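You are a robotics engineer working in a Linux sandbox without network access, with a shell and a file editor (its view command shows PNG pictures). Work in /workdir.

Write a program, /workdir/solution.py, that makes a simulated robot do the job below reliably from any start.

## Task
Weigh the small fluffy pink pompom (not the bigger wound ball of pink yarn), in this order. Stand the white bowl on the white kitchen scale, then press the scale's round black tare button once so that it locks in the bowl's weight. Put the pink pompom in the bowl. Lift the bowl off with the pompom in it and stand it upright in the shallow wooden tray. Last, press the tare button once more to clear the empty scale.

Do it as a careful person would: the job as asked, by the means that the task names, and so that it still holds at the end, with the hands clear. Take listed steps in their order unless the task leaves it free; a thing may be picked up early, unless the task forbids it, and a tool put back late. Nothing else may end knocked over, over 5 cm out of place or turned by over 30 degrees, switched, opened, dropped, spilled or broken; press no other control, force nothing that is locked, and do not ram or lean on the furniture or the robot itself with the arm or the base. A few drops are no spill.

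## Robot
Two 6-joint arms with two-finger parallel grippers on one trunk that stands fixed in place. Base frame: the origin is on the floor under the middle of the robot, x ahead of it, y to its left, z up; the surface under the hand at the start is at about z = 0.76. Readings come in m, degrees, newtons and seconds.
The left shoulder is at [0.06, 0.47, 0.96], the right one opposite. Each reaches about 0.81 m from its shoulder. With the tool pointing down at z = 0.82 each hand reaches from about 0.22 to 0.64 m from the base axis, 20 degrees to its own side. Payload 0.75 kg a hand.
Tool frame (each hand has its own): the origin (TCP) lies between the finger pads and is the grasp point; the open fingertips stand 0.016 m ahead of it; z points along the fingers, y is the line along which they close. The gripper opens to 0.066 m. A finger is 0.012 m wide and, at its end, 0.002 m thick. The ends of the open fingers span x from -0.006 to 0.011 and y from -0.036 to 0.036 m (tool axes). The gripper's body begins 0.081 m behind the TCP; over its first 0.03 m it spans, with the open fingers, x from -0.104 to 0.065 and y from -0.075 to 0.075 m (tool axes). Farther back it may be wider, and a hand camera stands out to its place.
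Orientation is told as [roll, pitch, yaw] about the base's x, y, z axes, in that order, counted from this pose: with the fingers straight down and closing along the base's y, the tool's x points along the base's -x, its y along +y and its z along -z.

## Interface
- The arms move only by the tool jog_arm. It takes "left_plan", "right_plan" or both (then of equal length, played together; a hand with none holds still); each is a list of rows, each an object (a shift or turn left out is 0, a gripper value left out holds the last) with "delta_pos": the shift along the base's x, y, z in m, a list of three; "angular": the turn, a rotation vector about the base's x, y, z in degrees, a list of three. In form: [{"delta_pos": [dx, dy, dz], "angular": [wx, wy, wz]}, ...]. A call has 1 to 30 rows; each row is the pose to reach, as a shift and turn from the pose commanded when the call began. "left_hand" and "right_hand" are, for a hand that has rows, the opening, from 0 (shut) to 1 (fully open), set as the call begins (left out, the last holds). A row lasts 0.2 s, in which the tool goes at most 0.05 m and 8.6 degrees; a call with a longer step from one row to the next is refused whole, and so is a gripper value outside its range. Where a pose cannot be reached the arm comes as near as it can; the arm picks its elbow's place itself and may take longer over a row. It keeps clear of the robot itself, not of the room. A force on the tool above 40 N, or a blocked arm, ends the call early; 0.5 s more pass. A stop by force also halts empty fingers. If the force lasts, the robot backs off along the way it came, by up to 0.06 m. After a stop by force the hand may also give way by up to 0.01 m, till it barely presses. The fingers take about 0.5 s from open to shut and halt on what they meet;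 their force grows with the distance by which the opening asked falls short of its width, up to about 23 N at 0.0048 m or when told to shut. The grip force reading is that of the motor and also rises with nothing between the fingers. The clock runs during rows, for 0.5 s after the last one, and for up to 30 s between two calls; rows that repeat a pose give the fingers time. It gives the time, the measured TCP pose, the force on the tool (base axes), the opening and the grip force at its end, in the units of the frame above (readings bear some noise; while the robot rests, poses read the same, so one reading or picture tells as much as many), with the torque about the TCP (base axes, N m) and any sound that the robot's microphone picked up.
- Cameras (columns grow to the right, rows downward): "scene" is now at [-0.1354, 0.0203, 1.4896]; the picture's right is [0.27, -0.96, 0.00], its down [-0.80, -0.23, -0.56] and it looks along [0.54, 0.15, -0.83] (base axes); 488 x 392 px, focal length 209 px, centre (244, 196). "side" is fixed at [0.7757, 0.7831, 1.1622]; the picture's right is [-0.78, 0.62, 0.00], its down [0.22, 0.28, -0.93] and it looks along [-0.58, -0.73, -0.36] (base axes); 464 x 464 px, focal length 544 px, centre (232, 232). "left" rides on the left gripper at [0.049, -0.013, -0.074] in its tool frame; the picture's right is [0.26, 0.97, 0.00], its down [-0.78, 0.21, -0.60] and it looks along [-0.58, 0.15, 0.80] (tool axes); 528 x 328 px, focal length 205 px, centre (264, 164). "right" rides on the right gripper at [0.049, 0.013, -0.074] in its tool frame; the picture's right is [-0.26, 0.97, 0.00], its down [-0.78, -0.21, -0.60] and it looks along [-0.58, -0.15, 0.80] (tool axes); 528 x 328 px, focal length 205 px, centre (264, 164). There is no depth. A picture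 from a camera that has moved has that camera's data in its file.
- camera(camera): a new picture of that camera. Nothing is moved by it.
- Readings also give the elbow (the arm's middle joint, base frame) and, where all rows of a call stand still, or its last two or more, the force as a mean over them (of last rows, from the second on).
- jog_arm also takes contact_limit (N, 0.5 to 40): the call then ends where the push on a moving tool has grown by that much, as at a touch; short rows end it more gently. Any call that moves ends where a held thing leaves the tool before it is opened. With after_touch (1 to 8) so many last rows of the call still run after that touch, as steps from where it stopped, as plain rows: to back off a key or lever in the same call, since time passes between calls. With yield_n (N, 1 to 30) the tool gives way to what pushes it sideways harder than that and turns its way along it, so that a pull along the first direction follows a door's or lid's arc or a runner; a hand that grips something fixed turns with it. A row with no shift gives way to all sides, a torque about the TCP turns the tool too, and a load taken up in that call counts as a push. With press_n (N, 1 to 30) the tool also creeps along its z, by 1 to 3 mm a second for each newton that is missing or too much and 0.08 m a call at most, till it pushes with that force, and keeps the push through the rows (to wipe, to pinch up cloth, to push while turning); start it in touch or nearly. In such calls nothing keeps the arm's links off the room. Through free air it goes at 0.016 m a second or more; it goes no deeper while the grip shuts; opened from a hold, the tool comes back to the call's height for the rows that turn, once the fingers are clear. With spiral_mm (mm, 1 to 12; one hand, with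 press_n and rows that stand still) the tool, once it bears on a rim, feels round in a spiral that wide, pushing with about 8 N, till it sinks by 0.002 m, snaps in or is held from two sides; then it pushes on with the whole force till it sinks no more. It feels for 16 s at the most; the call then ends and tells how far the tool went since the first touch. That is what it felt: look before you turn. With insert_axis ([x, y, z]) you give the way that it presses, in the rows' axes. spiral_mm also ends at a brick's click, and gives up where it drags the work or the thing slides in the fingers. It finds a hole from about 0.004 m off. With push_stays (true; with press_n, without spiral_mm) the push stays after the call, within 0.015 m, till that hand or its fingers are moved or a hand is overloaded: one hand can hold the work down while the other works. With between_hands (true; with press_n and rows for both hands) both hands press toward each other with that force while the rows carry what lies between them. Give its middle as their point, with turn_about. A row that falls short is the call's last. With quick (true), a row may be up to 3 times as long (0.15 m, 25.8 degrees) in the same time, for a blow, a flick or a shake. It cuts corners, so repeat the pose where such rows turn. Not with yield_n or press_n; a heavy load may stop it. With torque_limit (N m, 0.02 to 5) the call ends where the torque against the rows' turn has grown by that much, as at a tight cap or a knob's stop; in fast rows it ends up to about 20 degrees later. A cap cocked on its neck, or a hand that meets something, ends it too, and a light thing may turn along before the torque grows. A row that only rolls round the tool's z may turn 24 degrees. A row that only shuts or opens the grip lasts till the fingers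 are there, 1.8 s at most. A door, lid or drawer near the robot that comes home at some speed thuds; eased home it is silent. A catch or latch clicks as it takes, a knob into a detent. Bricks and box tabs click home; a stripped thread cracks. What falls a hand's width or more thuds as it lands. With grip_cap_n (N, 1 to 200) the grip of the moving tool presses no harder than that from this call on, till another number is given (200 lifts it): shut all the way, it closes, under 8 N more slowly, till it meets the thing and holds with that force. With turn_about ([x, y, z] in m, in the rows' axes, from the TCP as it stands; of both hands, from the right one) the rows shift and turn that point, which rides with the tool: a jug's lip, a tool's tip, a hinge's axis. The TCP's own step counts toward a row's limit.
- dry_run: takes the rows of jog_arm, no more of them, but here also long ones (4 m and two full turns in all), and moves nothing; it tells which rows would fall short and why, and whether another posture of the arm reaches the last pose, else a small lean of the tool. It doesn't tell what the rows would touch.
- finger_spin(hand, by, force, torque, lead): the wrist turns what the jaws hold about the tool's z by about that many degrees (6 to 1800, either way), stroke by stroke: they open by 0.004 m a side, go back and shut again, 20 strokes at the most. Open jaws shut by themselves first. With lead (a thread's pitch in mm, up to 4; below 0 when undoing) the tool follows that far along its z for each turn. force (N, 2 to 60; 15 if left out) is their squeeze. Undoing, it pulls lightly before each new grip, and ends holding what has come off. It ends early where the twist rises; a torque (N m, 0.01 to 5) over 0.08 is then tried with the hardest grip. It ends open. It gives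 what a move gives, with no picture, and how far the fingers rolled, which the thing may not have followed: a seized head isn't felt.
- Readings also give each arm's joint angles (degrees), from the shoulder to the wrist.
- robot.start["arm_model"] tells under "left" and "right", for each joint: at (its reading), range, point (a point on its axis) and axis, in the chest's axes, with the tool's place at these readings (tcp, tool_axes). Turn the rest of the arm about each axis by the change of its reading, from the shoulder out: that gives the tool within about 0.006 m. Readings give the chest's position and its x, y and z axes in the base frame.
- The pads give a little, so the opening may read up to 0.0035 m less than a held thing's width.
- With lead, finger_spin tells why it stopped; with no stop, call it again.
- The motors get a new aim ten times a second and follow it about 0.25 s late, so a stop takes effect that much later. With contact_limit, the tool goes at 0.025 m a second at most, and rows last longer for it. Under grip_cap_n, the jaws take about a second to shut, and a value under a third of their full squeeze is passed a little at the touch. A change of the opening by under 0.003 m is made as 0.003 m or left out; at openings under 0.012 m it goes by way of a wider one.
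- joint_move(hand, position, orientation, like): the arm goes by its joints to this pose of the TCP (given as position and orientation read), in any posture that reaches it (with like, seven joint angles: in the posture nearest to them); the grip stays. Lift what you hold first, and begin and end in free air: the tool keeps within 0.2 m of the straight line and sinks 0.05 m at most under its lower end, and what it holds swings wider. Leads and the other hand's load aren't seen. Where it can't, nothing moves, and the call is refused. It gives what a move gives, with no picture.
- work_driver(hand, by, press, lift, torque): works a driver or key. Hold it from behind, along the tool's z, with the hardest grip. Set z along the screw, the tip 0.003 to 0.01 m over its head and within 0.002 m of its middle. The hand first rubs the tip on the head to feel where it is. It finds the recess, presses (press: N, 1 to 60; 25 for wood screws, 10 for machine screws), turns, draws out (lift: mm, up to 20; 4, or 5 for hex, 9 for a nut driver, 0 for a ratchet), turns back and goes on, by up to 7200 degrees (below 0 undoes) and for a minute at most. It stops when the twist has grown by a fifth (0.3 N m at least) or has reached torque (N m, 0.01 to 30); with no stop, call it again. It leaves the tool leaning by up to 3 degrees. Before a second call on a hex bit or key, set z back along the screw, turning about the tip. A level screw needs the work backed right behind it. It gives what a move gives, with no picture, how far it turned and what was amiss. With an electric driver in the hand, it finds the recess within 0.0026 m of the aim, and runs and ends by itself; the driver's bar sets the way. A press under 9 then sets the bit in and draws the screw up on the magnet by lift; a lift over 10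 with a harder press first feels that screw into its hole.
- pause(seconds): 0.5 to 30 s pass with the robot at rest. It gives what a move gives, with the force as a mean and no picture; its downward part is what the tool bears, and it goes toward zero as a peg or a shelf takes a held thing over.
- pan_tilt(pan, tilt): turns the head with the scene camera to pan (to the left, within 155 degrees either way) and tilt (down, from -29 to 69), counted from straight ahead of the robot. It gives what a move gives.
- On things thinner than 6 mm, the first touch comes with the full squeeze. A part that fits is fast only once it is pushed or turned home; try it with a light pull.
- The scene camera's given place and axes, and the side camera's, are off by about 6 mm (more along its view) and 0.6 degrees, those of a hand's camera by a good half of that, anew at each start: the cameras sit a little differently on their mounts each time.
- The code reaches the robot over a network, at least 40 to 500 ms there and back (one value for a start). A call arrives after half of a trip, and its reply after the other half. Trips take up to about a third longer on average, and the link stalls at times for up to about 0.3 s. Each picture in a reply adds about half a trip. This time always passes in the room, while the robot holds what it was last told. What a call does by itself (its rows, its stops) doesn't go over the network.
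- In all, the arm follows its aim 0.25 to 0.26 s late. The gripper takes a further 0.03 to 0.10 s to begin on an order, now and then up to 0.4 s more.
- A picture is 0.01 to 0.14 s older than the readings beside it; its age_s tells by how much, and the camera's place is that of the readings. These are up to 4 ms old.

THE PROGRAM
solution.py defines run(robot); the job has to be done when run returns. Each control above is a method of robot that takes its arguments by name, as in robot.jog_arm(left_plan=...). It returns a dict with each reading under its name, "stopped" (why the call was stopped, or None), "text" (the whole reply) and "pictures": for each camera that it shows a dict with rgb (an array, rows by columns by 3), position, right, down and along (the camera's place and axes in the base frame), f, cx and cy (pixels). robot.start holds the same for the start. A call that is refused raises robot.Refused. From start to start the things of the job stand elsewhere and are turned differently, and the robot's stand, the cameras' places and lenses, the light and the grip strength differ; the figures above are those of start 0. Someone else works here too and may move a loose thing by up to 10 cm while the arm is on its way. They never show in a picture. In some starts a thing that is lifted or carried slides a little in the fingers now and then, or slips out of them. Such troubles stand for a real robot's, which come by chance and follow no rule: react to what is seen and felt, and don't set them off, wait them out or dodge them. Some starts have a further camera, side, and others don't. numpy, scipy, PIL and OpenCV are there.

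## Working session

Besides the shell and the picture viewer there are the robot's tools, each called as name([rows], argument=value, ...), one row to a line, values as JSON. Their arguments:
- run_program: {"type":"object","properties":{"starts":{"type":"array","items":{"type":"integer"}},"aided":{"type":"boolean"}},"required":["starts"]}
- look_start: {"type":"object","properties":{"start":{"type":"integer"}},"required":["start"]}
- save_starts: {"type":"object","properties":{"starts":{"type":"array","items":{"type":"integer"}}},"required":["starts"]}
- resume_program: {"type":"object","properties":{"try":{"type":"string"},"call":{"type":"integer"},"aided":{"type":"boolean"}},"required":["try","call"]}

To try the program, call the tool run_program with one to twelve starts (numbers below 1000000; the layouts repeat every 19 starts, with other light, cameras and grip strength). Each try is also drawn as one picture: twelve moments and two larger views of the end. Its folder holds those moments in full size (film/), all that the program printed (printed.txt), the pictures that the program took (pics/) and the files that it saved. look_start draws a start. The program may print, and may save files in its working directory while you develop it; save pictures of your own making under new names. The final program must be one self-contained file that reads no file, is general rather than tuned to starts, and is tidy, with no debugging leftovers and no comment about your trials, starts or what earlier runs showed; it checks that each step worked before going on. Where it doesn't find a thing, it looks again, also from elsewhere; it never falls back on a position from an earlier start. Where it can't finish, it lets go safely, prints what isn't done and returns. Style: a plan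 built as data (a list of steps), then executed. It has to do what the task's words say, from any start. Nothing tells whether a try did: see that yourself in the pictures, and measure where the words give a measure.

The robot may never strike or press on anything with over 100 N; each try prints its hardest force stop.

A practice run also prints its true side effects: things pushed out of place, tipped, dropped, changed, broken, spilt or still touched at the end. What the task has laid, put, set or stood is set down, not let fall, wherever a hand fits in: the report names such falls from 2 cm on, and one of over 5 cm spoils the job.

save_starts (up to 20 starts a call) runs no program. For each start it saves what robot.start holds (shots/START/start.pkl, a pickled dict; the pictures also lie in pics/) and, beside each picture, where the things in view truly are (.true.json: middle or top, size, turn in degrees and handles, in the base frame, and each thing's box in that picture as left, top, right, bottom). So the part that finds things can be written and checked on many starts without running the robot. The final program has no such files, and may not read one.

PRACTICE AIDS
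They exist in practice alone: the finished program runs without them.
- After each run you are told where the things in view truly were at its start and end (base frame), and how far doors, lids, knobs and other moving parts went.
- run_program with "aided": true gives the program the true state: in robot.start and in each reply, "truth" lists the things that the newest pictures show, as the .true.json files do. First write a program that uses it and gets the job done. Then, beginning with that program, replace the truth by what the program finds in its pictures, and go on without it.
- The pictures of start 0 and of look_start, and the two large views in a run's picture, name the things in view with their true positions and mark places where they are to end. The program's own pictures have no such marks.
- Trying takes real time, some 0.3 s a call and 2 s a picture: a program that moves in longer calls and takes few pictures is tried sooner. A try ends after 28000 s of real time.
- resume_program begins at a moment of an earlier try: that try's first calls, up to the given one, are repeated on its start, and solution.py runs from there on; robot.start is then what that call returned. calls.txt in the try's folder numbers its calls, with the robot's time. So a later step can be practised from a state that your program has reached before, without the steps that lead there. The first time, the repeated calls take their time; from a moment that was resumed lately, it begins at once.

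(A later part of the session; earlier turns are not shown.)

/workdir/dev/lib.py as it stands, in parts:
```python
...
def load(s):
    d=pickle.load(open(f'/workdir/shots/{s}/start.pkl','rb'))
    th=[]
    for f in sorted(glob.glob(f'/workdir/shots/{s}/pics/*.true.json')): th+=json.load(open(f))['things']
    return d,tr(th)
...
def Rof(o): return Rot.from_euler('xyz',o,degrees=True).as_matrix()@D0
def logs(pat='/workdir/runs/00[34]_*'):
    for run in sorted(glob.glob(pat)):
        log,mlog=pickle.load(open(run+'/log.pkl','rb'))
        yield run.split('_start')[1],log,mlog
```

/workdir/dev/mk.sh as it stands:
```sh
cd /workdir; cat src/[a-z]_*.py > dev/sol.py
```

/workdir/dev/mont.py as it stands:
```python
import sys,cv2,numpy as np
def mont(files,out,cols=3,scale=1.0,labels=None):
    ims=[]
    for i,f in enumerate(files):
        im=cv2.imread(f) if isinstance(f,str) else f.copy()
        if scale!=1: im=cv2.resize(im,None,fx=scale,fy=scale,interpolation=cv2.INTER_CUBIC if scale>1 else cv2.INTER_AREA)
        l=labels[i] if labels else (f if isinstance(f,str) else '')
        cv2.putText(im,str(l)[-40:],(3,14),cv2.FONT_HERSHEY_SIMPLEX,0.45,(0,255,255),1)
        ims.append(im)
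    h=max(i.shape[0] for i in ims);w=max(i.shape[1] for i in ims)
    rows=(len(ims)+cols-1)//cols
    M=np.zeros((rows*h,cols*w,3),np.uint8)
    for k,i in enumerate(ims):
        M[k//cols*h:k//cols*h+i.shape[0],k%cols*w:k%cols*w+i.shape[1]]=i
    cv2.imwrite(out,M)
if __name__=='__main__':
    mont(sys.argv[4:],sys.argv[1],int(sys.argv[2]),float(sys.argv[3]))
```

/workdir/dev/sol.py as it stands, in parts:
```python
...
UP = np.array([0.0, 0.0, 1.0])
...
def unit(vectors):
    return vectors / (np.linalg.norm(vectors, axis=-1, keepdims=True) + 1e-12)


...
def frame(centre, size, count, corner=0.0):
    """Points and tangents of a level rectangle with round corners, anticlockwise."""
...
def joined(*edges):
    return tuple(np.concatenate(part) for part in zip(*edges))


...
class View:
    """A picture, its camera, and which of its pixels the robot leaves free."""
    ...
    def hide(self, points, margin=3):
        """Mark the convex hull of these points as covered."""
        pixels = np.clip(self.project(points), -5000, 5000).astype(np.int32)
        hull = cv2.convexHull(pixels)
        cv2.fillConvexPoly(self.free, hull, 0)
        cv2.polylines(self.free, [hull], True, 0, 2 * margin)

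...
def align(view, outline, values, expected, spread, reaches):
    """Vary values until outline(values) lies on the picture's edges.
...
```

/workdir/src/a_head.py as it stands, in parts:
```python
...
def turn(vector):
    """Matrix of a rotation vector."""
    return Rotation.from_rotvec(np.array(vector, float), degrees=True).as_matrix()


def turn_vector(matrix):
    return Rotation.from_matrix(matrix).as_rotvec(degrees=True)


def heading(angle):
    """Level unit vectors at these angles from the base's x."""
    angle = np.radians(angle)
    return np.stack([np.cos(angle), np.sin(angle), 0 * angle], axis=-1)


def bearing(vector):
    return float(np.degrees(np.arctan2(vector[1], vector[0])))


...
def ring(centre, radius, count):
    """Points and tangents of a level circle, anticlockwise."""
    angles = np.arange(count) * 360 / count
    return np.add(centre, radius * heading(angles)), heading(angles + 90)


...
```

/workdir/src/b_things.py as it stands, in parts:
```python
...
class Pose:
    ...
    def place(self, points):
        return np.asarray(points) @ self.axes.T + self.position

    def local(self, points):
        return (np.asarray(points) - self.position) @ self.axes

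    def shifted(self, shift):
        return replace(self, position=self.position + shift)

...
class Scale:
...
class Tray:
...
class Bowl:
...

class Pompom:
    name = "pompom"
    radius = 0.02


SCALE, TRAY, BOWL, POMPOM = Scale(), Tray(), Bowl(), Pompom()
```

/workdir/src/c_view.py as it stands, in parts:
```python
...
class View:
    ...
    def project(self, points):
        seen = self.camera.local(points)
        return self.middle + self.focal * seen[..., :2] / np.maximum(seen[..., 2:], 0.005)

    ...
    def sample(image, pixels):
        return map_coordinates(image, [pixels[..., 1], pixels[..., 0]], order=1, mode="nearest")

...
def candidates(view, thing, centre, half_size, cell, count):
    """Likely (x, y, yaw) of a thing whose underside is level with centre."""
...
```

View /workdir/start0/pics/000_scene.png

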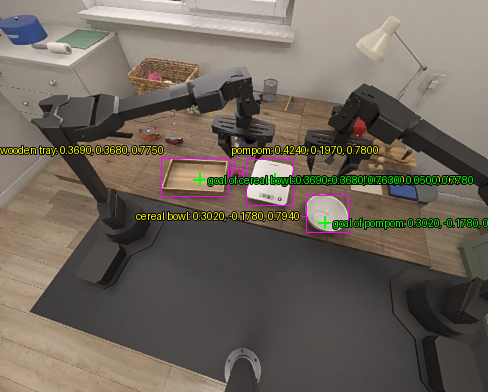

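View /workdir/dev/m1.png

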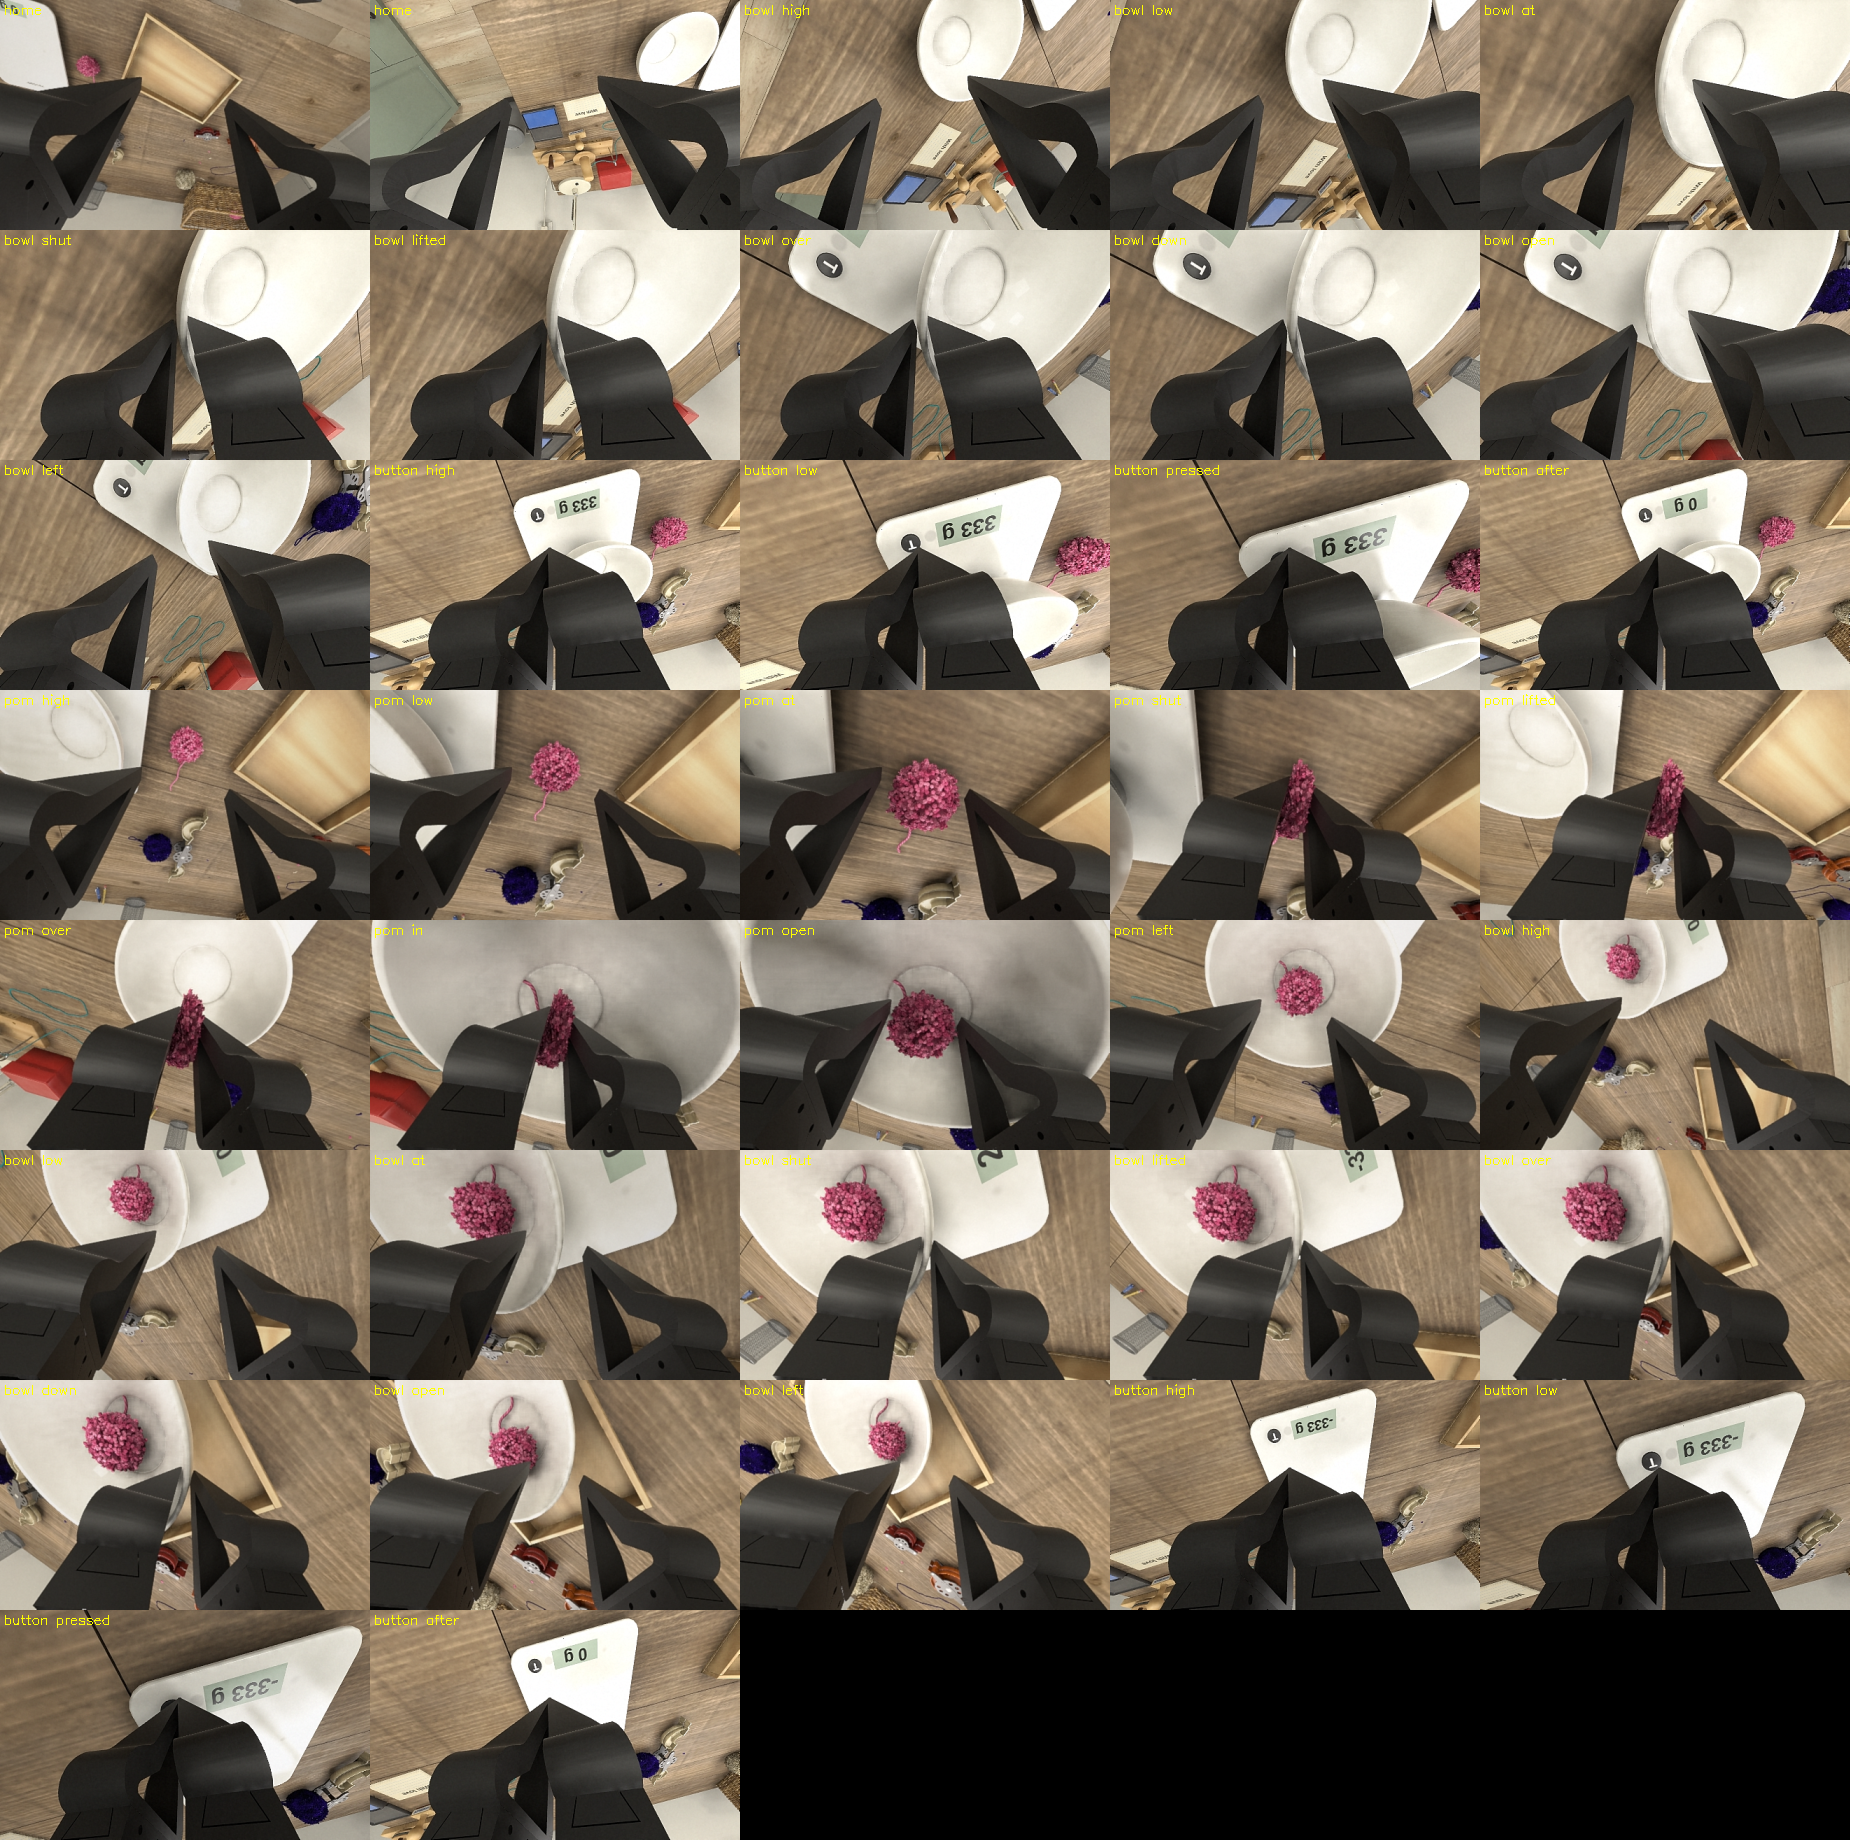

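```bash
cd /workdir; python - <<'E'
import re
s=open('src/b_things.py').read()
s=re.sub(r'    def outline\(self, eye\):\n(        """.*"""\n)?        return self.edges\n\n','',s)
s=s.replace('''class Pompom:
    name = "pompom"
    radius = 0.02
''','''class Pompom:
    name = "pompom"
    radius = 0.02
''')
s=s.replace('''SCALE, TRAY, BOWL, POMPOM = Scale(), Tray(), Bowl(), Pompom()
''','''SCALE, TRAY, BOWL, POMPOM = Scale(), Tray(), Bowl(), Pompom()


def finger_edges(width):
    """Outline of the open fingers as the hand's camera sees it, in the tool frame."""
    edges = []
    for side in (1, -1):
        top, inner = np.array([[0.0083, side * width / 2, 0.016], [-0.0017, side * width / 2, 0.016]])
        for start, way, span, sense in ((top, [0.205, side * 0.43, -1], 0.028, side),
                                        (inner, [-0.345, side * 0.091, -1], 0.04, -side),
                                        (inner, [1, 0, 0], 0.008, side)):
            points = start + np.linspace(0.002, span, 10)[:, None] * way
            edges.append((points, np.tile(sense * unit(np.array(way, float)), (10, 1))))
    return joined(*edges)


def finger_sections(width, side):
    """Corners of one finger's cross sections from its tip back, in the tool frame."""
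    sections = ((0.016, (-0.002, 0.0085), (0.0, 0.002)), (-0.014, (-0.013, 0.015), (0.0, 0.014)),
                (-0.028, (-0.018, 0.022), (0.0, 0.024)), (-0.044, (-0.023, 0.025), (0.0, 0.029)),
                (-0.068, (-0.03, 0.025), (0.0, 0.032)))
    return np.array([[(x, side * (width / 2 + y), z) for x, y in product(xs, ys)]
                     for z, xs, ys in sections])
''')
open('src/b_things.py','w').write(s)
E
bash dev/mk.sh; cat > dev/e_mask.py <<'E'
from lib import *
from sol import *
def toolpose(st,h): return Pose(np.array(st[h+'_position']),Rof(st[h+'_orientation']))
def mounts(s):
    d=pickle.load(open(f'/workdir/shots/{s}/start.pkl','rb')); M={}
    for h in('left','right'):
        T=toolpose(d,h); v=View(d['pictures'][h])
        mount=Pose(T.local(v.camera.position),T.axes.T@v.camera.axes)
        P,Tn=finger_edges(d[h+'_width'])
        vals,score,vis=align(v,lambda x:(T.place(P-x),Tn@T.axes.T),[0,0,0],[0,0,0],[.003]*3,(14,12,10,8,5,3,2,1.5))
        M[h]=(mount,vals,score)
    return M
def handview(l,M):
    h=l['cam']; mount,off,_=M[h]; v=View(l['pic'])
    axes=v.camera.axes@mount.axes.T; T=Pose(v.camera.position-axes@mount.position,axes)
    v.camera=v.camera.shifted(axes@off)
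    for side in(1,-1):
        S=finger_sections(l['state'][h+'_width'],side)
        for a,b in zip(S,S[1:]): v.hide(T.place(np.concatenate([a,b])))
    return v,T
if __name__=='__main__':
    for s in range(19):
        M=mounts(s); print(s,[(np.round(M[h][1]*1000,1),round(M[h][2],2)) for h in M])
    ims=[]
    for s,log,_ in logs():
        if s not in('4','8'): continue
        M=mounts(s)
        for l in log:
            if l['cam']!='scene' and l['label'] in('bowl high','bowl at','bowl over','button high') and len(ims)<12:
                v,T=handview(l,M); im=l['pic']['rgb'][...,::-1].copy(); im[v.free==0,1]=im[v.free==0,1]//2+80; ims.append(im)
    mont(ims,'m1.png',4,0.8)
E
cd dev; python e_mask.py
```

```text
0 [(array([-2.7, -1.5, -2.8]), np.float64(0.98)), (array([ 4.1,  0.4, -0.4]), np.float64(1.0))]
1 [(array([-4.7,  1.9,  3. ]), np.float64(0.97)), (array([-2.1,  0.3, -0.8]), np.float64(1.0))]
2 [(array([2.5, 5.1, 3.3]), np.float64(0.97)), (array([-1.6,  0.4, -6.5]), np.float64(1.0))]
3 [(array([-2. , -0.2,  3.3]), np.float64(1.0)), (array([1.4, 0.2, 0.4]), np.float64(0.98))]
4 [(array([ 4.9, -0.5, -4.9]), np.float64(1.0)), (array([ 0.4,  1.8, -1.7]), np.float64(1.0))]
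5 [(array([4.7, 0.9, 1.6]), np.float64(1.0)), (array([-0.7, -1. ,  2.2]), np.float64(0.98))]
6 [(array([-0.5,  5.6,  2.3]), np.float64(1.0)), (array([-3.2,  5.1, -1.4]), np.float64(0.49))]
7 [(array([ 1.1, -1.2,  3.3]), np.float64(1.0)), (array([ 3.5,  0.1, -3.3]), np.float64(0.98))]
8 [(array([ 3.5, -3. , -2.7]), np.float64(1.0)), (array([ 1.4, -2.9,  0.1]), np.float64(0.97))]
9 [(array([-4.4,  0.3, -1.4]), np.float64(1.0)), (array([-0.9,  3. ,  0.7]), np.float64(0.88))]
10 [(array([  6.2,  -1.1, -10.9]), np.float64(1.0)), (array([-0.3, -1.4, -0.3]), np.float64(0.98))]
11 [(array([-4.8, -0.8, -0.6]), np.float64(0.97)), (array([ 2. , -0.2, -5.4]), np.float64(0.98))]
12 [(array([ 2.1, -1.1, -2.9]), np.float64(0.98)), (array([-1.3, -2.1,  3.2]), np.float64(0.97))]
13 [(array([ 3.4,  2.1, -0.3]), np.float64(1.0)), (array([ 0.6, -1.4, -3.6]), np.float64(0.98))]
14 [(array([ 3.3, -2.3, -6.2]), np.float64(1.0)), (array([0.5, 3.9, 1.6]), np.float64(0.97))]
15 [(array([ 3.9, -3.1, -3.5]), np.float64(0.93)), (array([ 1.7,  1. , -2.8]), np.float64(0.98))]
16 [(array([-1.5, -0.6,  0.1]), np.float64(0.98)), (array([-1.5, -0.8,  3. ]), np.float64(0.97))]
17 [(array([ 1. , -1.6, -4.2]), np.float64(1.0)), (array([-4.2,  4.6, -2.2]), np.float64(0.28))]
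18 [(array([-1. ,  4.1, -3.1]), np.float64(1.0)), (array([-1.9, -0.7,  2.6]), np.float64(1.0))]
```

View /workdir/dev/m1.png

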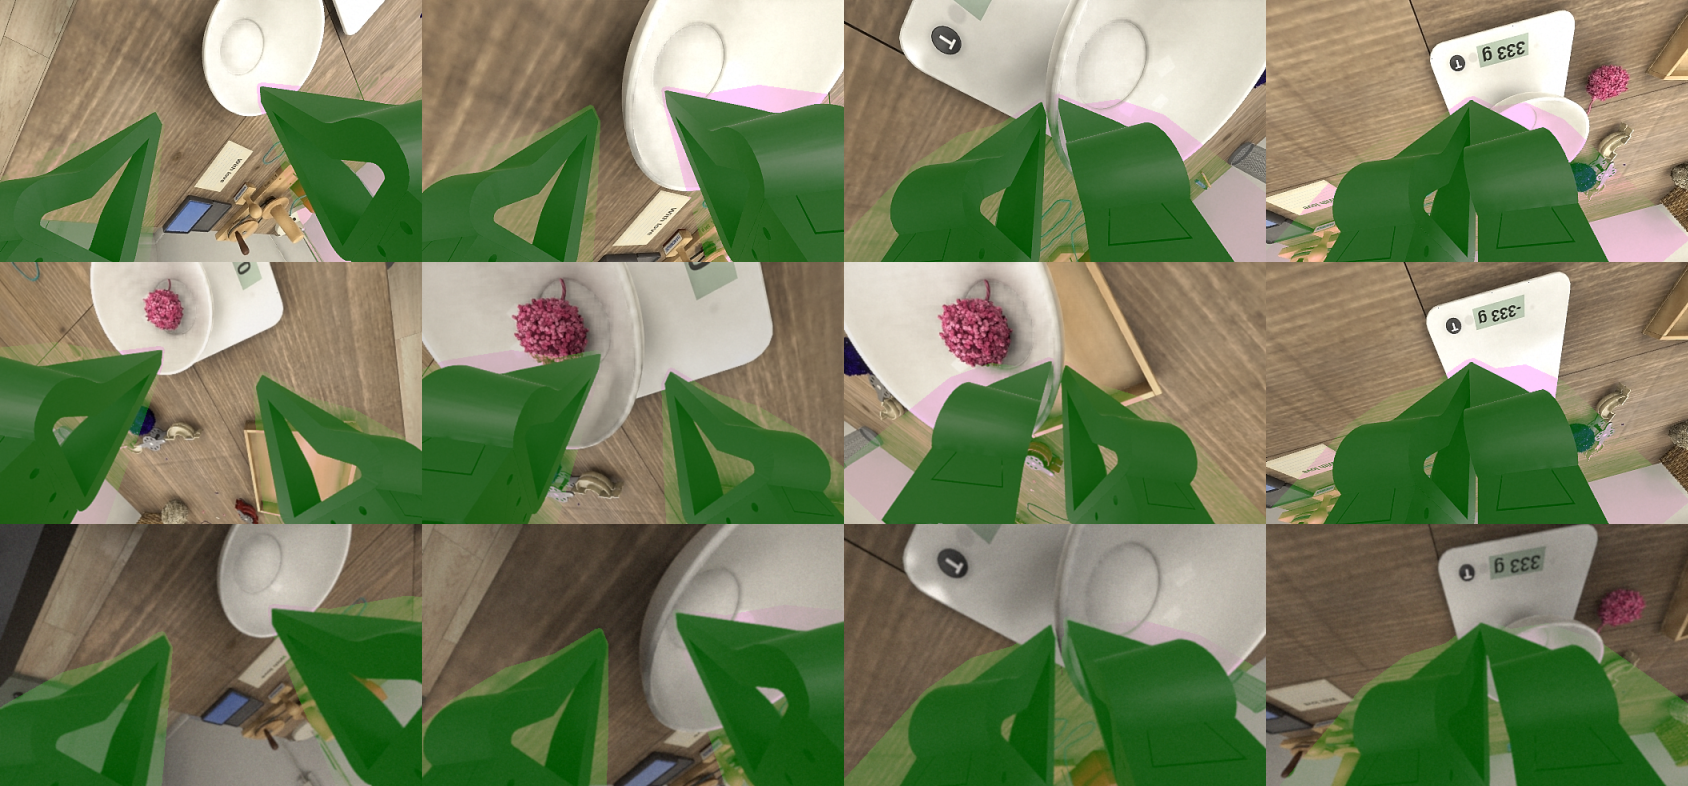

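```bash
cd /workdir; python - <<'E'
s=open('src/b_things.py').read()
s=s.replace('''    sections = ((0.016, (-0.002, 0.0085), (0.0, 0.002)), (-0.014, (-0.013, 0.015), (0.0, 0.014)),
                (-0.028, (-0.018, 0.022), (0.0, 0.024)), (-0.044, (-0.023, 0.025), (0.0, 0.029)),
                (-0.068, (-0.03, 0.025), (0.0, 0.032)))
    return np.array([[(x, side * (width / 2 + y), z) for x, y in product(xs, ys)]
                     for z, xs, ys in sections])''','''    sections = ((0.016, (-0.002, 0.0085), 0.002), (-0.014, (-0.013, 0.0145), 0.014),
                (-0.028, (-0.018, 0.02), 0.022), (-0.044, (-0.023, 0.023), 0.028),
                (-0.068, (-0.03, 0.023), 0.031))
    return np.array([[(x, side * (width / 2 + y), z) for x, y in product(xs, (0, thickness))]
                     for z, xs, thickness in sections])''')
open('src/b_things.py','w').write(s)
E
cat > src/d_fit.py <<'E'


@dataclass
class Sighting:
    """Where a thing stands, and the turn by which it looks tilted from that."""
    pose: Pose
    slant: np.ndarray
    score: float
    visible: float


def fit(view, thing, guess, spread, reaches, pivot=None, expected=None):
    """Fit a thing's outline. Spread: of its level place, height, yaw and slant.

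    The slant is a turn about pivot (the TCP, whose tilt is read badly), or else
    about the thing itself.
    """
    expected = expected or guess

    def posed(values):
        return Pose(values[:3], turn(values[3] * UP) @ guess.axes), turn([*values[4:], 0])

    def outline(values):
        (pose, slant), (points, tangents) = posed(values), thing.edges
        centre = pose.position if pivot is None else pivot
        return (pose.place(points) - centre) @ slant.T + centre, tangents @ (slant @ pose.axes).T

    values, score, visible = align(view, outline, [*guess.position, 0, 0, 0], [*expected.position, 0, 0, 0],
                                   np.take(spread, [0, 0, 1, 2, 3, 3]), reaches)
    return Sighting(*posed(values), score, visible)
E
bash dev/mk.sh; cat > dev/e_hand.py <<'E'
from e_mask import *
import time
want=sys.argv[1].split(','); ims=[]
for s,log,_ in logs():
    M=mounts(s); second=False
    for l in log:
        if l['label']=='pom high': second=True
        if l['cam']=='scene' or l['label'] not in want: continue
        if s=='2' and l['label']!='bowl high': continue
        v,T=handview(l,M); tt=tr(l['truth'])
        if 'cereal bowl' not in tt: print(s,l['label'],'no truth'); continue
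        b=tt['cereal bowl']; true=np.array([*b['centre'][:2],b['foot_top_z'][0]]); t=time.time()
        c=true+np.random.default_rng(0).normal(size=3)*[.01,.01,0]
        out=[fit(v,BOWL,Pose(np.array([x,y,c[2]])),(.02,.006,.1,3.5),(10,7,5,3,2,1.5,1.5),T.position) for x,y,_ in candidates(v,BOWL,c,(.04,.04),.003,3)]
        o=max(out,key=lambda o:o.score*o.visible)
        print(s,l['cam'],l['label'],np.round((o.pose.position-true)*1000,1),np.round(turn_vector(o.slant),1)[:2],'s %.2f v %.2f'%(o.score,o.visible),[round(float(q.score),2) for q in out],round(time.time()-t,2))
        P=(o.pose.place(BOWL.edges[0])-T.position)@o.slant.T+T.position
        im=l['pic']['rgb'][...,::-1].copy()
        for u in v.project(P): cv2.circle(im,tuple(int(x) for x in np.round(np.clip(u,-1e4,1e4)*16)),20,(0,0,255),-1,cv2.LINE_AA,4)
        ims.append((im,f"{s} {l['label']} {o.score:.2f}"))
mont([i for i,_ in ims],'m1.png',6,0.6,[n for _,n in ims])
E
cd dev; python e_hand.py "bowl high,bowl low,bowl at"
```

```text
0 right bowl high [-5.4  4.5 -1.1] [ 0.3 -3.1] s 1.00 v 0.51 [1.0, 1.0, 1.0] 0.03
0 right bowl low [-4.7  5.1  0.3] [-0.2 -2.8] s 1.00 v 0.42 [1.0, 1.0, 1.0] 0.03
0 right bowl at [-4.7  5.6  1.7] [-0.9 -1.6] s 1.00 v 0.24 [1.0, 0.47, 0.38] 0.03
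0 left bowl high [ 2.5  2.4 -1.4] [ 0.9 -0.6] s 0.97 v 0.53 [0.97, 0.97, 0.97] 0.03
0 left bowl low [ 2.1  1.7 -0.7] [ 1.4 -0.7] s 0.97 v 0.40 [0.97, 0.97, 0.97] 0.03
0 left bowl at [1.  1.5 1.8] [0.7 0.4] s 0.95 v 0.28 [0.95, 0.1, 0.95] 0.03
1 right bowl high [ 2.5 -6.9  4.4] [2.  2.6] s 1.00 v 0.53 [1.0, 1.0, 1.0] 0.03
1 right bowl low [ 4.1 -9.   4.3] [1.6 2.6] s 1.00 v 0.43 [0.97, 1.0, 0.97] 0.03
1 right bowl at [ 12.7 -10.5  -2. ] [-0.5 -0.5] s 0.64 v 0.31 [0.64, 0.3, 0.19] 0.03
1 left bowl high [ 6.   8.1 -0.3] [-0.8  1.4] s 0.97 v 0.53 [0.97, 0.97, 0.97] 0.03
1 left bowl low [5.4 5.9 0.2] [-0.3  1.3] s 0.97 v 0.42 [0.97, 0.97, 0.97] 0.03
1 left bowl at [4.9 4.9 0.6] [-0.7  0.9] s 1.00 v 0.28 [1.0, 0.74, 0.13] 0.04
14 right bowl high [8.2 2.7 0.2] [-3.  -2.7] s 0.62 v 0.53 [0.62, 0.51, 0.54] 0.03
14 right bowl low [ 7.8 -4.9  1.5] [-2.9 -2.2] s 0.62 v 0.46 [0.62, 0.68, 0.46] 0.03
14 right bowl at [  7.8 -12.6   1.5] [-0.4 -2.5] s 0.98 v 0.31 [0.98, 0.34, 0.43] 0.03
14 left bowl high [4.4 0.4 1.9] [-1.   0.1] s 1.00 v 0.54 [1.0, 0.65, 1.0] 0.03
14 left bowl low [4.3 0.5 1.5] [-1.2  0.1] s 1.00 v 0.42 [1.0, 1.0, 0.6] 0.03
14 left bowl at [3.3 0.9 3.3] [-1.4  0.7] s 0.91 v 0.32 [0.91, 0.43, 0.38] 0.03
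16 right bowl high [-6.5  0.2 -2.5] [-3.1 -0.5] s 1.00 v 0.56 [1.0, 0.73, 0.97] 0.03
16 right bowl low [-5.8  2.7 -2.7] [-2.8 -0.2] s 1.00 v 0.43 [1.0, 1.0, 0.74] 0.03
16 right bowl at [-8.1  7.   1.1] [-0.7 -0.2] s 0.94 v 0.22 [0.94, 0.54, 0.29] 0.03
16 left bowl high [ 3.1  4.9 -2.1] [1.5 1.1] s 0.88 v 0.57 [0.88, 0.78, 0.88] 0.03
16 left bowl low [ 0.9  5.1 -2.4] [ 1.7 -0.1] s 0.80 v 0.42 [0.8, 0.8, 0.78] 0.03
16 left bowl at [0.3 3.4 0.4] [0.9 0.3] s 0.70 v 0.28 [0.7, 0.62, 0.17] 0.03
2 right bowl high [-0.9 -3.   0.9] [1.8 0.5] s 1.00 v 0.51 [1.0, 1.0, 1.0] 0.03
2 left bowl high [0.1 2.  0.2] [ 1.  -1.6] s 1.00 v 0.58 [1.0, 1.0, 1.0] 0.03
4 right bowl high [-0.7 -4.3 -2. ] [-0.5  0.8] s 1.00 v 0.57 [1.0, 1.0, 0.98] 0.03
4 right bowl low [-0.9 -2.2 -0.3] [-1.   1.2] s 0.97 v 0.43 [0.97, 0.97, 0.97] 0.03
4 right bowl at [-2.7 -0.3  0.4] [-1.4  1.2] s 0.95 v 0.31 [0.95, 0.95, 0.95] 0.03
4 left bowl high [-0.8 -2.9  0.5] [ 0.7 -1.1] s 0.98 v 0.54 [0.97, 0.97, 0.98] 0.03
4 left bowl low [-1.8 -3.2  2. ] [ 1.2 -1. ] s 0.97 v 0.43 [0.97, 0.97, 0.97] 0.03
4 left bowl at [-2.4 -3.1  1.7] [ 0.8 -1. ] s 1.00 v 0.29 [1.0, 0.38, 0.19] 0.03
5 right bowl high [-7.8  5.   3.4] [ 2.3 -2.7] s 1.00 v 0.47 [1.0, 1.0, 0.62] 0.03
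5 right bowl low [-2.3  5.7  1.6] [-2.4 -2.1] s 0.63 v 0.39 [0.63, 0.64, 0.51] 0.03
5 right bowl at [ 0.6 -0.3  2.3] [ 0.3 -2.6] s 0.95 v 0.26 [0.95, 0.63, 0.57] 0.03
5 left bowl high [ 4.3  3.8 -1.4] [2.1 2. ] s 0.84 v 0.62 [0.8, 0.6, 0.84] 0.03
5 left bowl low [ 4.8  5.  -1.5] [1.7 2.1] s 1.00 v 0.50 [0.83, 1.0, 0.78] 0.03
5 left bowl at [-0.3  2.3 -0.2] [ 1.1 -0.2] s 0.80 v 0.31 [0.8, 0.36, 0.22] 0.03
8 right bowl high [ 5.  -4.6  4.8] [ 4.1 -0.3] s 1.00 v 0.51 [1.0, 0.67, 0.54] 0.03
8 right bowl low [ 11.1 -10.8   3.4] [4.4 1.1] s 0.94 v 0.46 [0.94, 0.52, 0.53] 0.03
8 right bowl at [ 13.3 -16.    0.9] [1.1 1.2] s 0.79 v 0.35 [0.79, 0.24, 0.31] 0.03
8 left bowl high [-1.2 -2.7  2.5] [-3.   0.1] s 0.97 v 0.51 [0.97, 0.97, 0.97] 0.03
8 left bowl low [-0.6 -2.8  2.9] [-2.7 -0.3] s 1.00 v 0.40 [1.0, 0.54, 0.63] 0.03
8 left bowl at [-0.8 -1.4  1.4] [ 2.7 -1.3] s 0.64 v 0.31 [0.64, 0.3, 0.24] 0.03
9 right bowl high [-0.9 -1.2  1.1] [-1.6 -1.6] s 1.00 v 0.54 [1.0, 1.0, 1.0] 0.03
9 right bowl low [-2.2  1.4  1.6] [-1.6 -1.7] s 1.00 v 0.40 [1.0, 1.0, 1.0] 0.03
9 right bowl at [-2.8  2.7  2.1] [-1.4 -2.2] s 1.00 v 0.24 [1.0, 0.13, 0.65] 0.03
9 left bowl high [ 3.  -0.3  1. ] [-0.1 -0.6] s 0.74 v 0.50 [0.72, 0.74, 0.25] 0.03
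9 left bowl low [ 1.5 -1.2  2.1] [ 0.1 -0.5] s 0.90 v 0.36 [0.9, 0.9, 0.68] 0.03
9 left bowl at [ 0.6 -1.9  1.4] [ 0.3 -0.1] s 1.00 v 0.24 [1.0, 0.21, 0.24] 0.03
```

View /workdir/dev/m1.png

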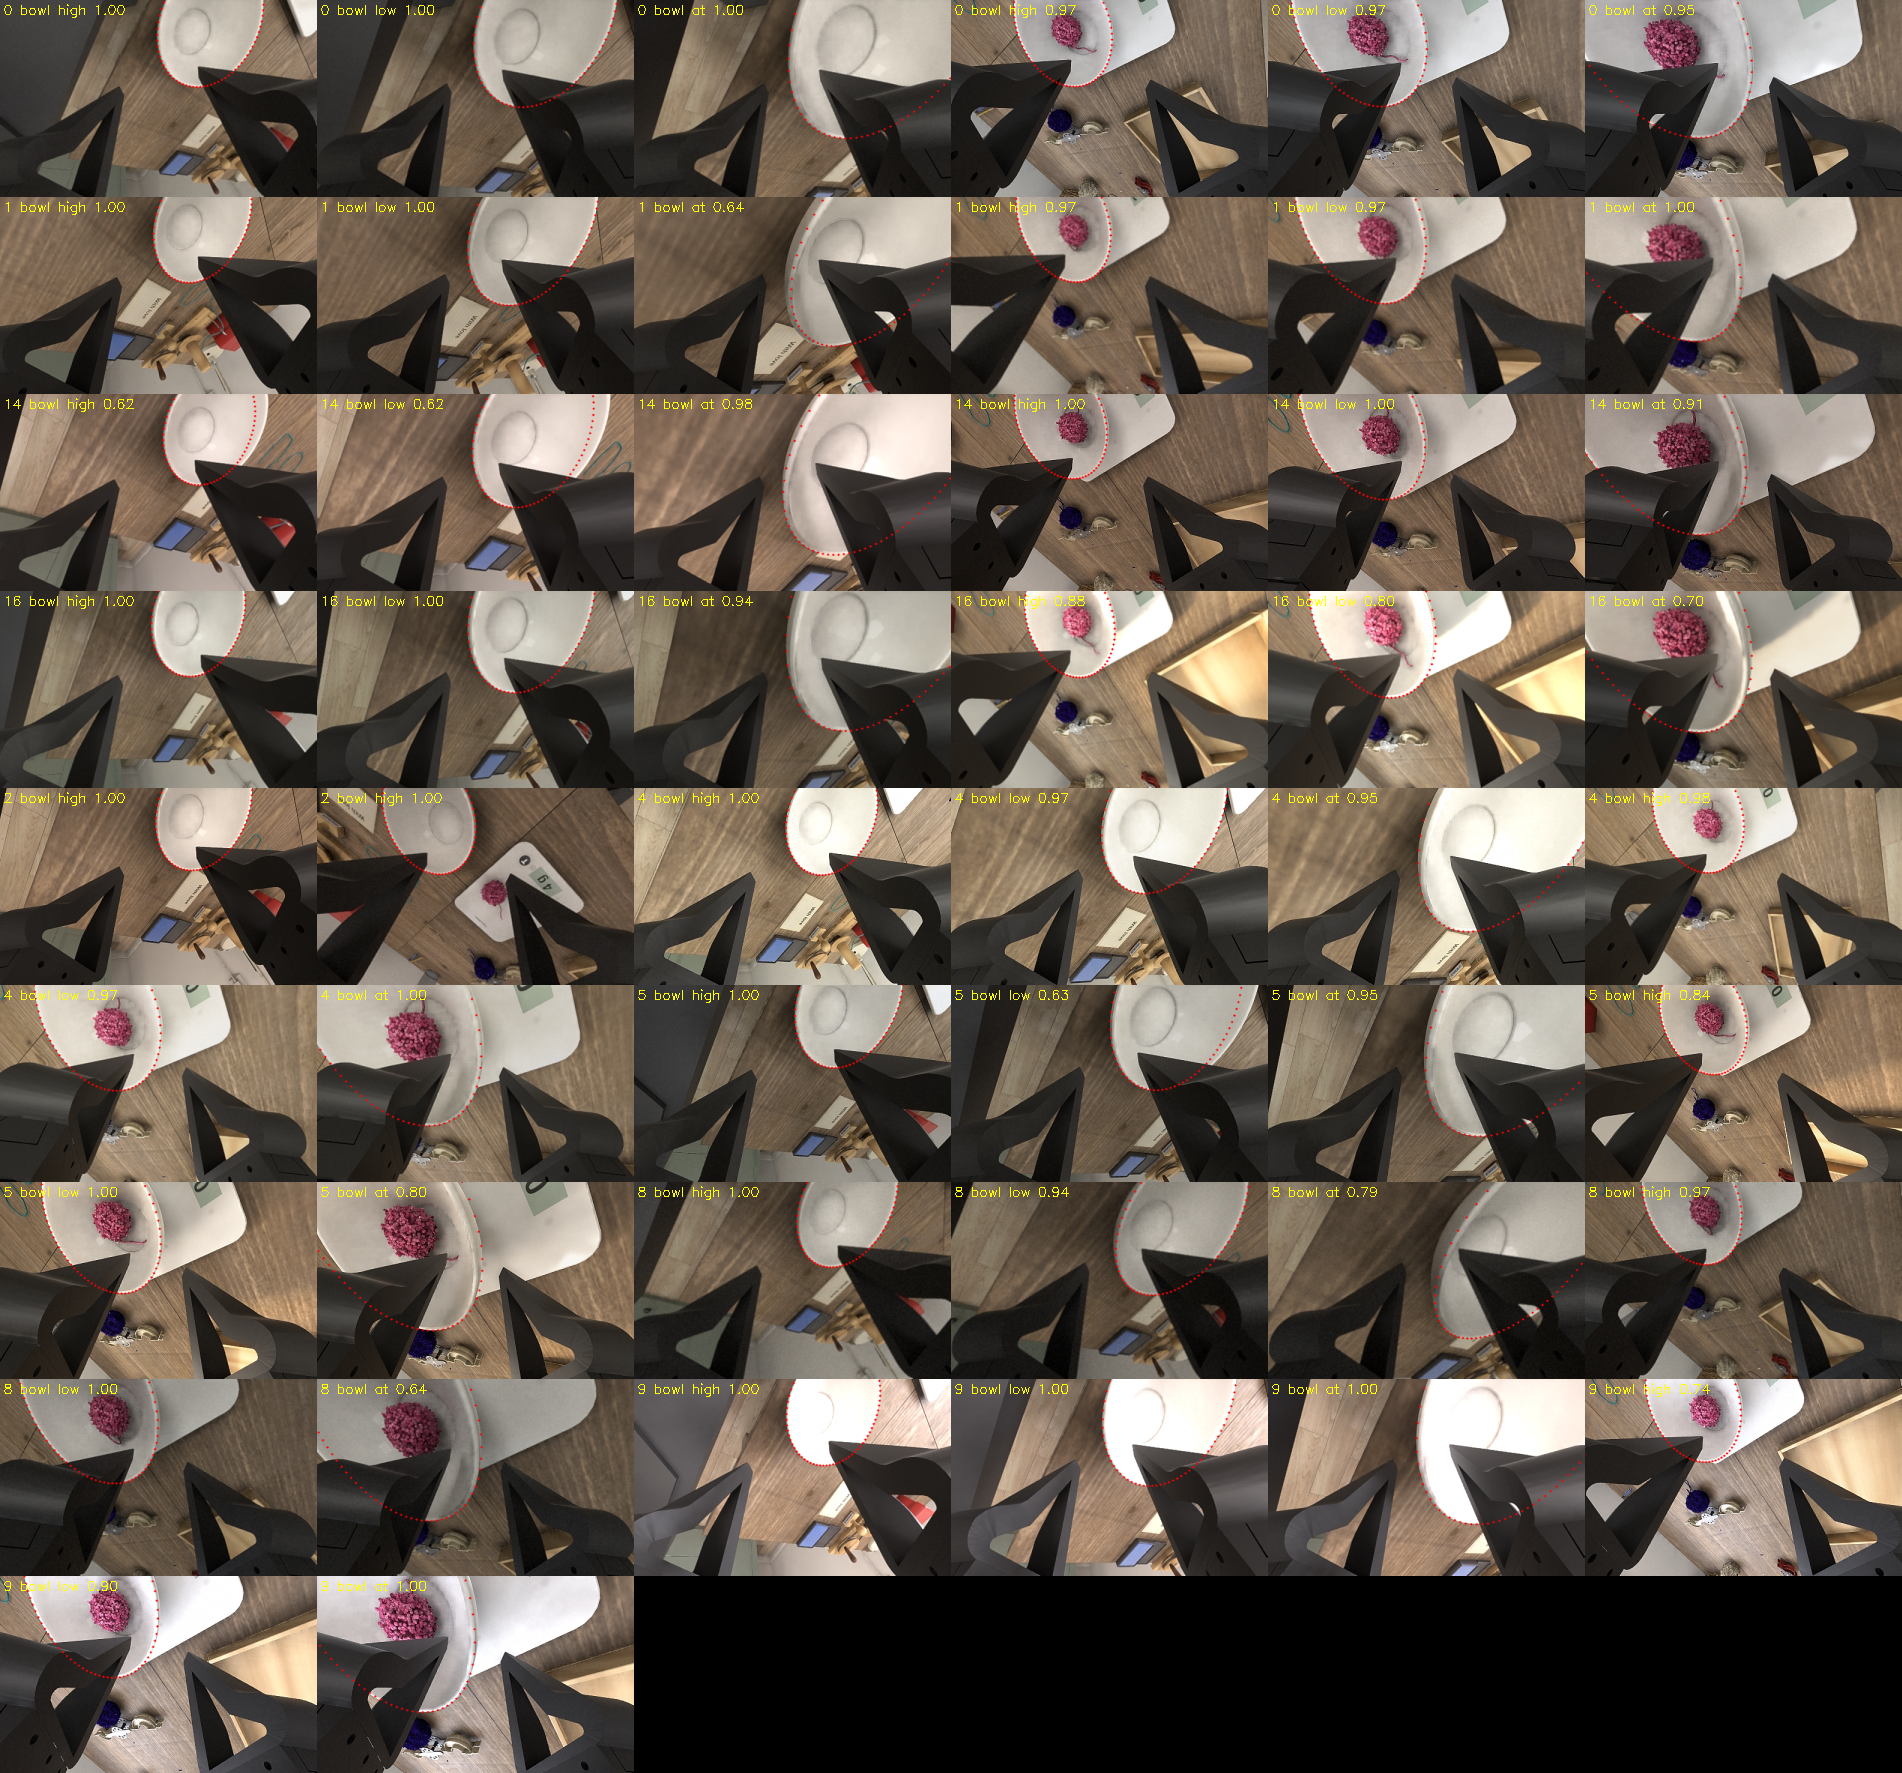

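```bash
cd /workdir; cat > src/d_fit.py <<'E'


@dataclass
class Sighting:
    """Where a thing stands, and the turn by which it looks tilted from that."""
    pose: Pose
    slant: np.ndarray
    score: float
    visible: float

    @property
    def merit(self):
        return (self.score - 0.4) * self.visible


def fit(view, thing, guess, spread, reaches, pivot=None, tries=1):
    """The best fit of a thing's outline from several starting points round a guess.

    The spread is that of its level place, height, yaw and slant. The slant is a
    turn about the pivot (the TCP, whose tilt is read badly) or about the thing.
    """
    def posed(values):
        return Pose(values[:3], turn(values[3] * UP) @ guess.axes), turn([*values[4:], 0])

    def outline(values):
        (pose, slant), (points, tangents) = posed(values), thing.edges
        centre = pose.position if pivot is None else pivot
        return (pose.place(points) - centre) @ slant.T + centre, tangents @ (slant @ pose.axes).T

    expected, spread = np.array([*guess.position, 0, 0, 0]), np.take(spread, [0, 0, 1, 2, 3, 3])
    scatter = np.random.default_rng(0).normal(size=(tries, 6)) * spread * [0.4, 0.4, 1, 0.4, 1, 1]
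    scatter[0] = 0
    results = [align(view, outline, expected + offset, expected, spread, reaches) for offset in scatter]
    return max((Sighting(*posed(values), *quality) for values, *quality in results), key=lambda s: s.merit)
E
bash dev/mk.sh; cat > dev/e_ring.py <<'E'
from e_mask import *
for s,log,_ in logs():
    M=mounts(s)
    for l in log:
        if l['cam']!='right' or l['label'] not in('bowl high','bowl low') or s=='2': continue
        v,T=handview(l,M); b=tr(l['truth'])['cereal bowl']; c=np.array([*b['centre'][:2],b['foot_top_z'][0]])
        o=fit(v,BOWL,Pose(c),(.015,.006,.1,3.5),(20,14,10,7,5,3,2,1.5,1.5),T.position,12)
        rs=np.arange(.018,.036,.0005); line=''
        for a0 in (0,90,180,270):
            prof=[]
            for r in rs:
                P=o.pose.place(r*heading(np.arange(a0-15,a0+16,3.))+[0,0,.008]); P=(P-T.position)@o.slant.T+T.position
                prof.append(v.sample(v.shade,v.project(P)).mean())
            prof=np.array(prof); d=prof[3:-3]-(prof[:-6]+prof[6:])/2
            line+=' %.1f(%.3f)'%(rs[3:-3][d.argmin()]*1000,d.min())
        print(s,l['label'],np.round((o.pose.position-c)*1000,1),np.round(turn_vector(o.slant),1)[:2],'%.2f'%o.score,line)
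E
cd dev; python e_ring.py
```

```text
0 bowl high [-5.4  4.5 -1.1] [ 0.3 -3.1] 1.00  34.0(-0.031) 34.0(-0.058) 32.5(-0.011) 34.0(-0.006)
0 bowl low [-4.7  5.   0.3] [-0.2 -2.7] 1.00  34.0(-0.044) 34.0(-0.069) 32.0(-0.017) 34.0(-0.011)
1 bowl high [ 2.1 -6.6  4.6] [1.8 2.5] 1.00  34.0(-0.013) 34.0(-0.008) 32.0(-0.014) 33.5(-0.021)
1 bowl low [ 4.2 -9.1  4.4] [1.7 2.7] 1.00  30.5(-0.002) 34.0(-0.072) 31.5(-0.036) 34.0(-0.021)
14 bowl high [ 3.1 -3.9  4.2] [ 2.2 -3.8] 1.00  34.0(-0.028) 34.0(-0.041) 32.5(-0.015) 34.0(-0.019)
14 bowl low [ 4.9 -6.5  3.8] [ 1.5 -3.6] 1.00  34.0(-0.039) 34.0(-0.060) 32.5(-0.024) 28.5(-0.002)
16 bowl high [-6.5  0.2 -2.4] [-3.1 -0.5] 1.00  33.5(-0.033) 34.0(-0.045) 31.5(-0.012) 34.0(-0.005)
16 bowl low [-5.8  2.6 -2.8] [-2.8 -0.3] 1.00  34.0(-0.039) 34.0(-0.065) 32.0(-0.022) 30.0(-0.007)
4 bowl high [-0.7 -4.1 -1.7] [-0.6  0.8] 1.00  34.0(-0.021) 34.0(-0.091) 31.5(-0.015) 28.0(-0.004)
4 bowl low [-1.  -2.1 -0.3] [-1.1  1. ] 0.97  34.0(-0.020) 34.0(-0.109) 31.0(-0.021) 31.0(-0.005)
5 bowl high [-7.6  4.9  3.4] [ 2.4 -2.6] 1.00  34.0(-0.047) 34.0(-0.095) 31.5(-0.015) 34.0(-0.008)
5 bowl low [-4.9  3.7  4.1] [ 2.2 -2.5] 1.00  34.0(-0.037) 34.0(-0.125) 31.0(-0.018) 32.0(-0.004)
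8 bowl high [ 4.9 -4.5  5.1] [ 4.1 -0.3] 1.00  34.0(-0.017) 34.0(-0.025) 27.5(-0.005) 33.5(-0.014)
8 bowl low [ 5.1 -7.2  6.5] [ 2.1 -0.1] 0.97  22.5(-0.002) 34.0(-0.063) 30.0(-0.027) 34.0(-0.016)
9 bowl high [-1.2 -1.1  1.3] [-1.7 -1.6] 1.00  34.0(-0.019) 34.0(-0.058) 32.5(-0.001) 23.0(-0.000)
9 bowl low [-2.2  1.4  1.6] [-1.6 -1.7] 1.00  34.0(-0.043) 34.0(-0.080) 32.0(-0.001) 23.0(-0.001)
```

```bash
cd /workdir; cat > dev/e_held.py <<'E'
from e_mask import *
import copy
B2=copy.copy(BOWL); B2.edges=joined(BOWL.edges,ring([0,0,.008],.0335,24))
ims=[]
for s,log,_ in logs():
    M=mounts(s)
    if s=='2': continue
    for l in log:
        if l['cam']=='scene' or l['label'] not in('bowl shut','bowl lifted','bowl over'): continue
        v,T=handview(l,M); b=tr(l['truth']).get('cereal bowl'); sg=1 if l['cam']=='right' else -1
        a=bearing(T.axes[:,1]*sg); c=T.position+.07*heading(a)-.051*UP
        line=f"{s} {l['cam'][0]} {l['label']:12s}"
        for th in(BOWL,B2):
            o=fit(v,th,Pose(c),(.004,.005,.1,6),(14,10,7,5,3,2,1.5,1.5),T.position,16)
            ap=Pose((o.pose.position-T.position)@o.slant.T+T.position,o.slant)
            Rr=turn(-a*UP); cen=ap.place([0,0,.034])
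            line+=' | %s %s %.2f e=%s'%(np.round(Rr@(ap.position-c)*1000),np.round(Rr@turn_vector(o.slant))[:2],o.score,np.round(Rr@(cen-b['centre'])*1000))
        print(line,b.get('tilt'))
        im=l['pic']['rgb'][...,::-1].copy()
        for u in v.project(ap.place(B2.edges[0])): cv2.circle(im,tuple(int(x) for x in np.round(np.clip(u,-1e4,1e4)*16)),20,(0,0,255),-1,cv2.LINE_AA,4)
        ims.append((im,f"{s} {l['label']} {o.score:.2f}"))
mont([i for i,_ in ims],'m1.png',6,0.55,[n for _,n in ims])
E
cd dev; python e_held.py
```

```text
0 r bowl shut    | [3. 2. 1.] [ 1. -1.] 1.00 e=[3. 6. 5.] | [1. 2. 2.] [ 0. -1.] 0.71 e=[2. 6. 5.] 2Traceback (most recent call last):
  File "/workdir/dev/e_held.py", line 10, in <module>
    v,T=handview(l,M); b=tr(l['truth']).get('cereal bowl'); sg=1 if l['cam']=='right' else -1
        ~~~~~~~~^^^^^
  File "/workdir/dev/e_mask.py", line 14, in handview
    h=l['cam']; mount,off,_=M[h]; v=View(l['pic'])
                            ~^^^
KeyError: 'side'
```

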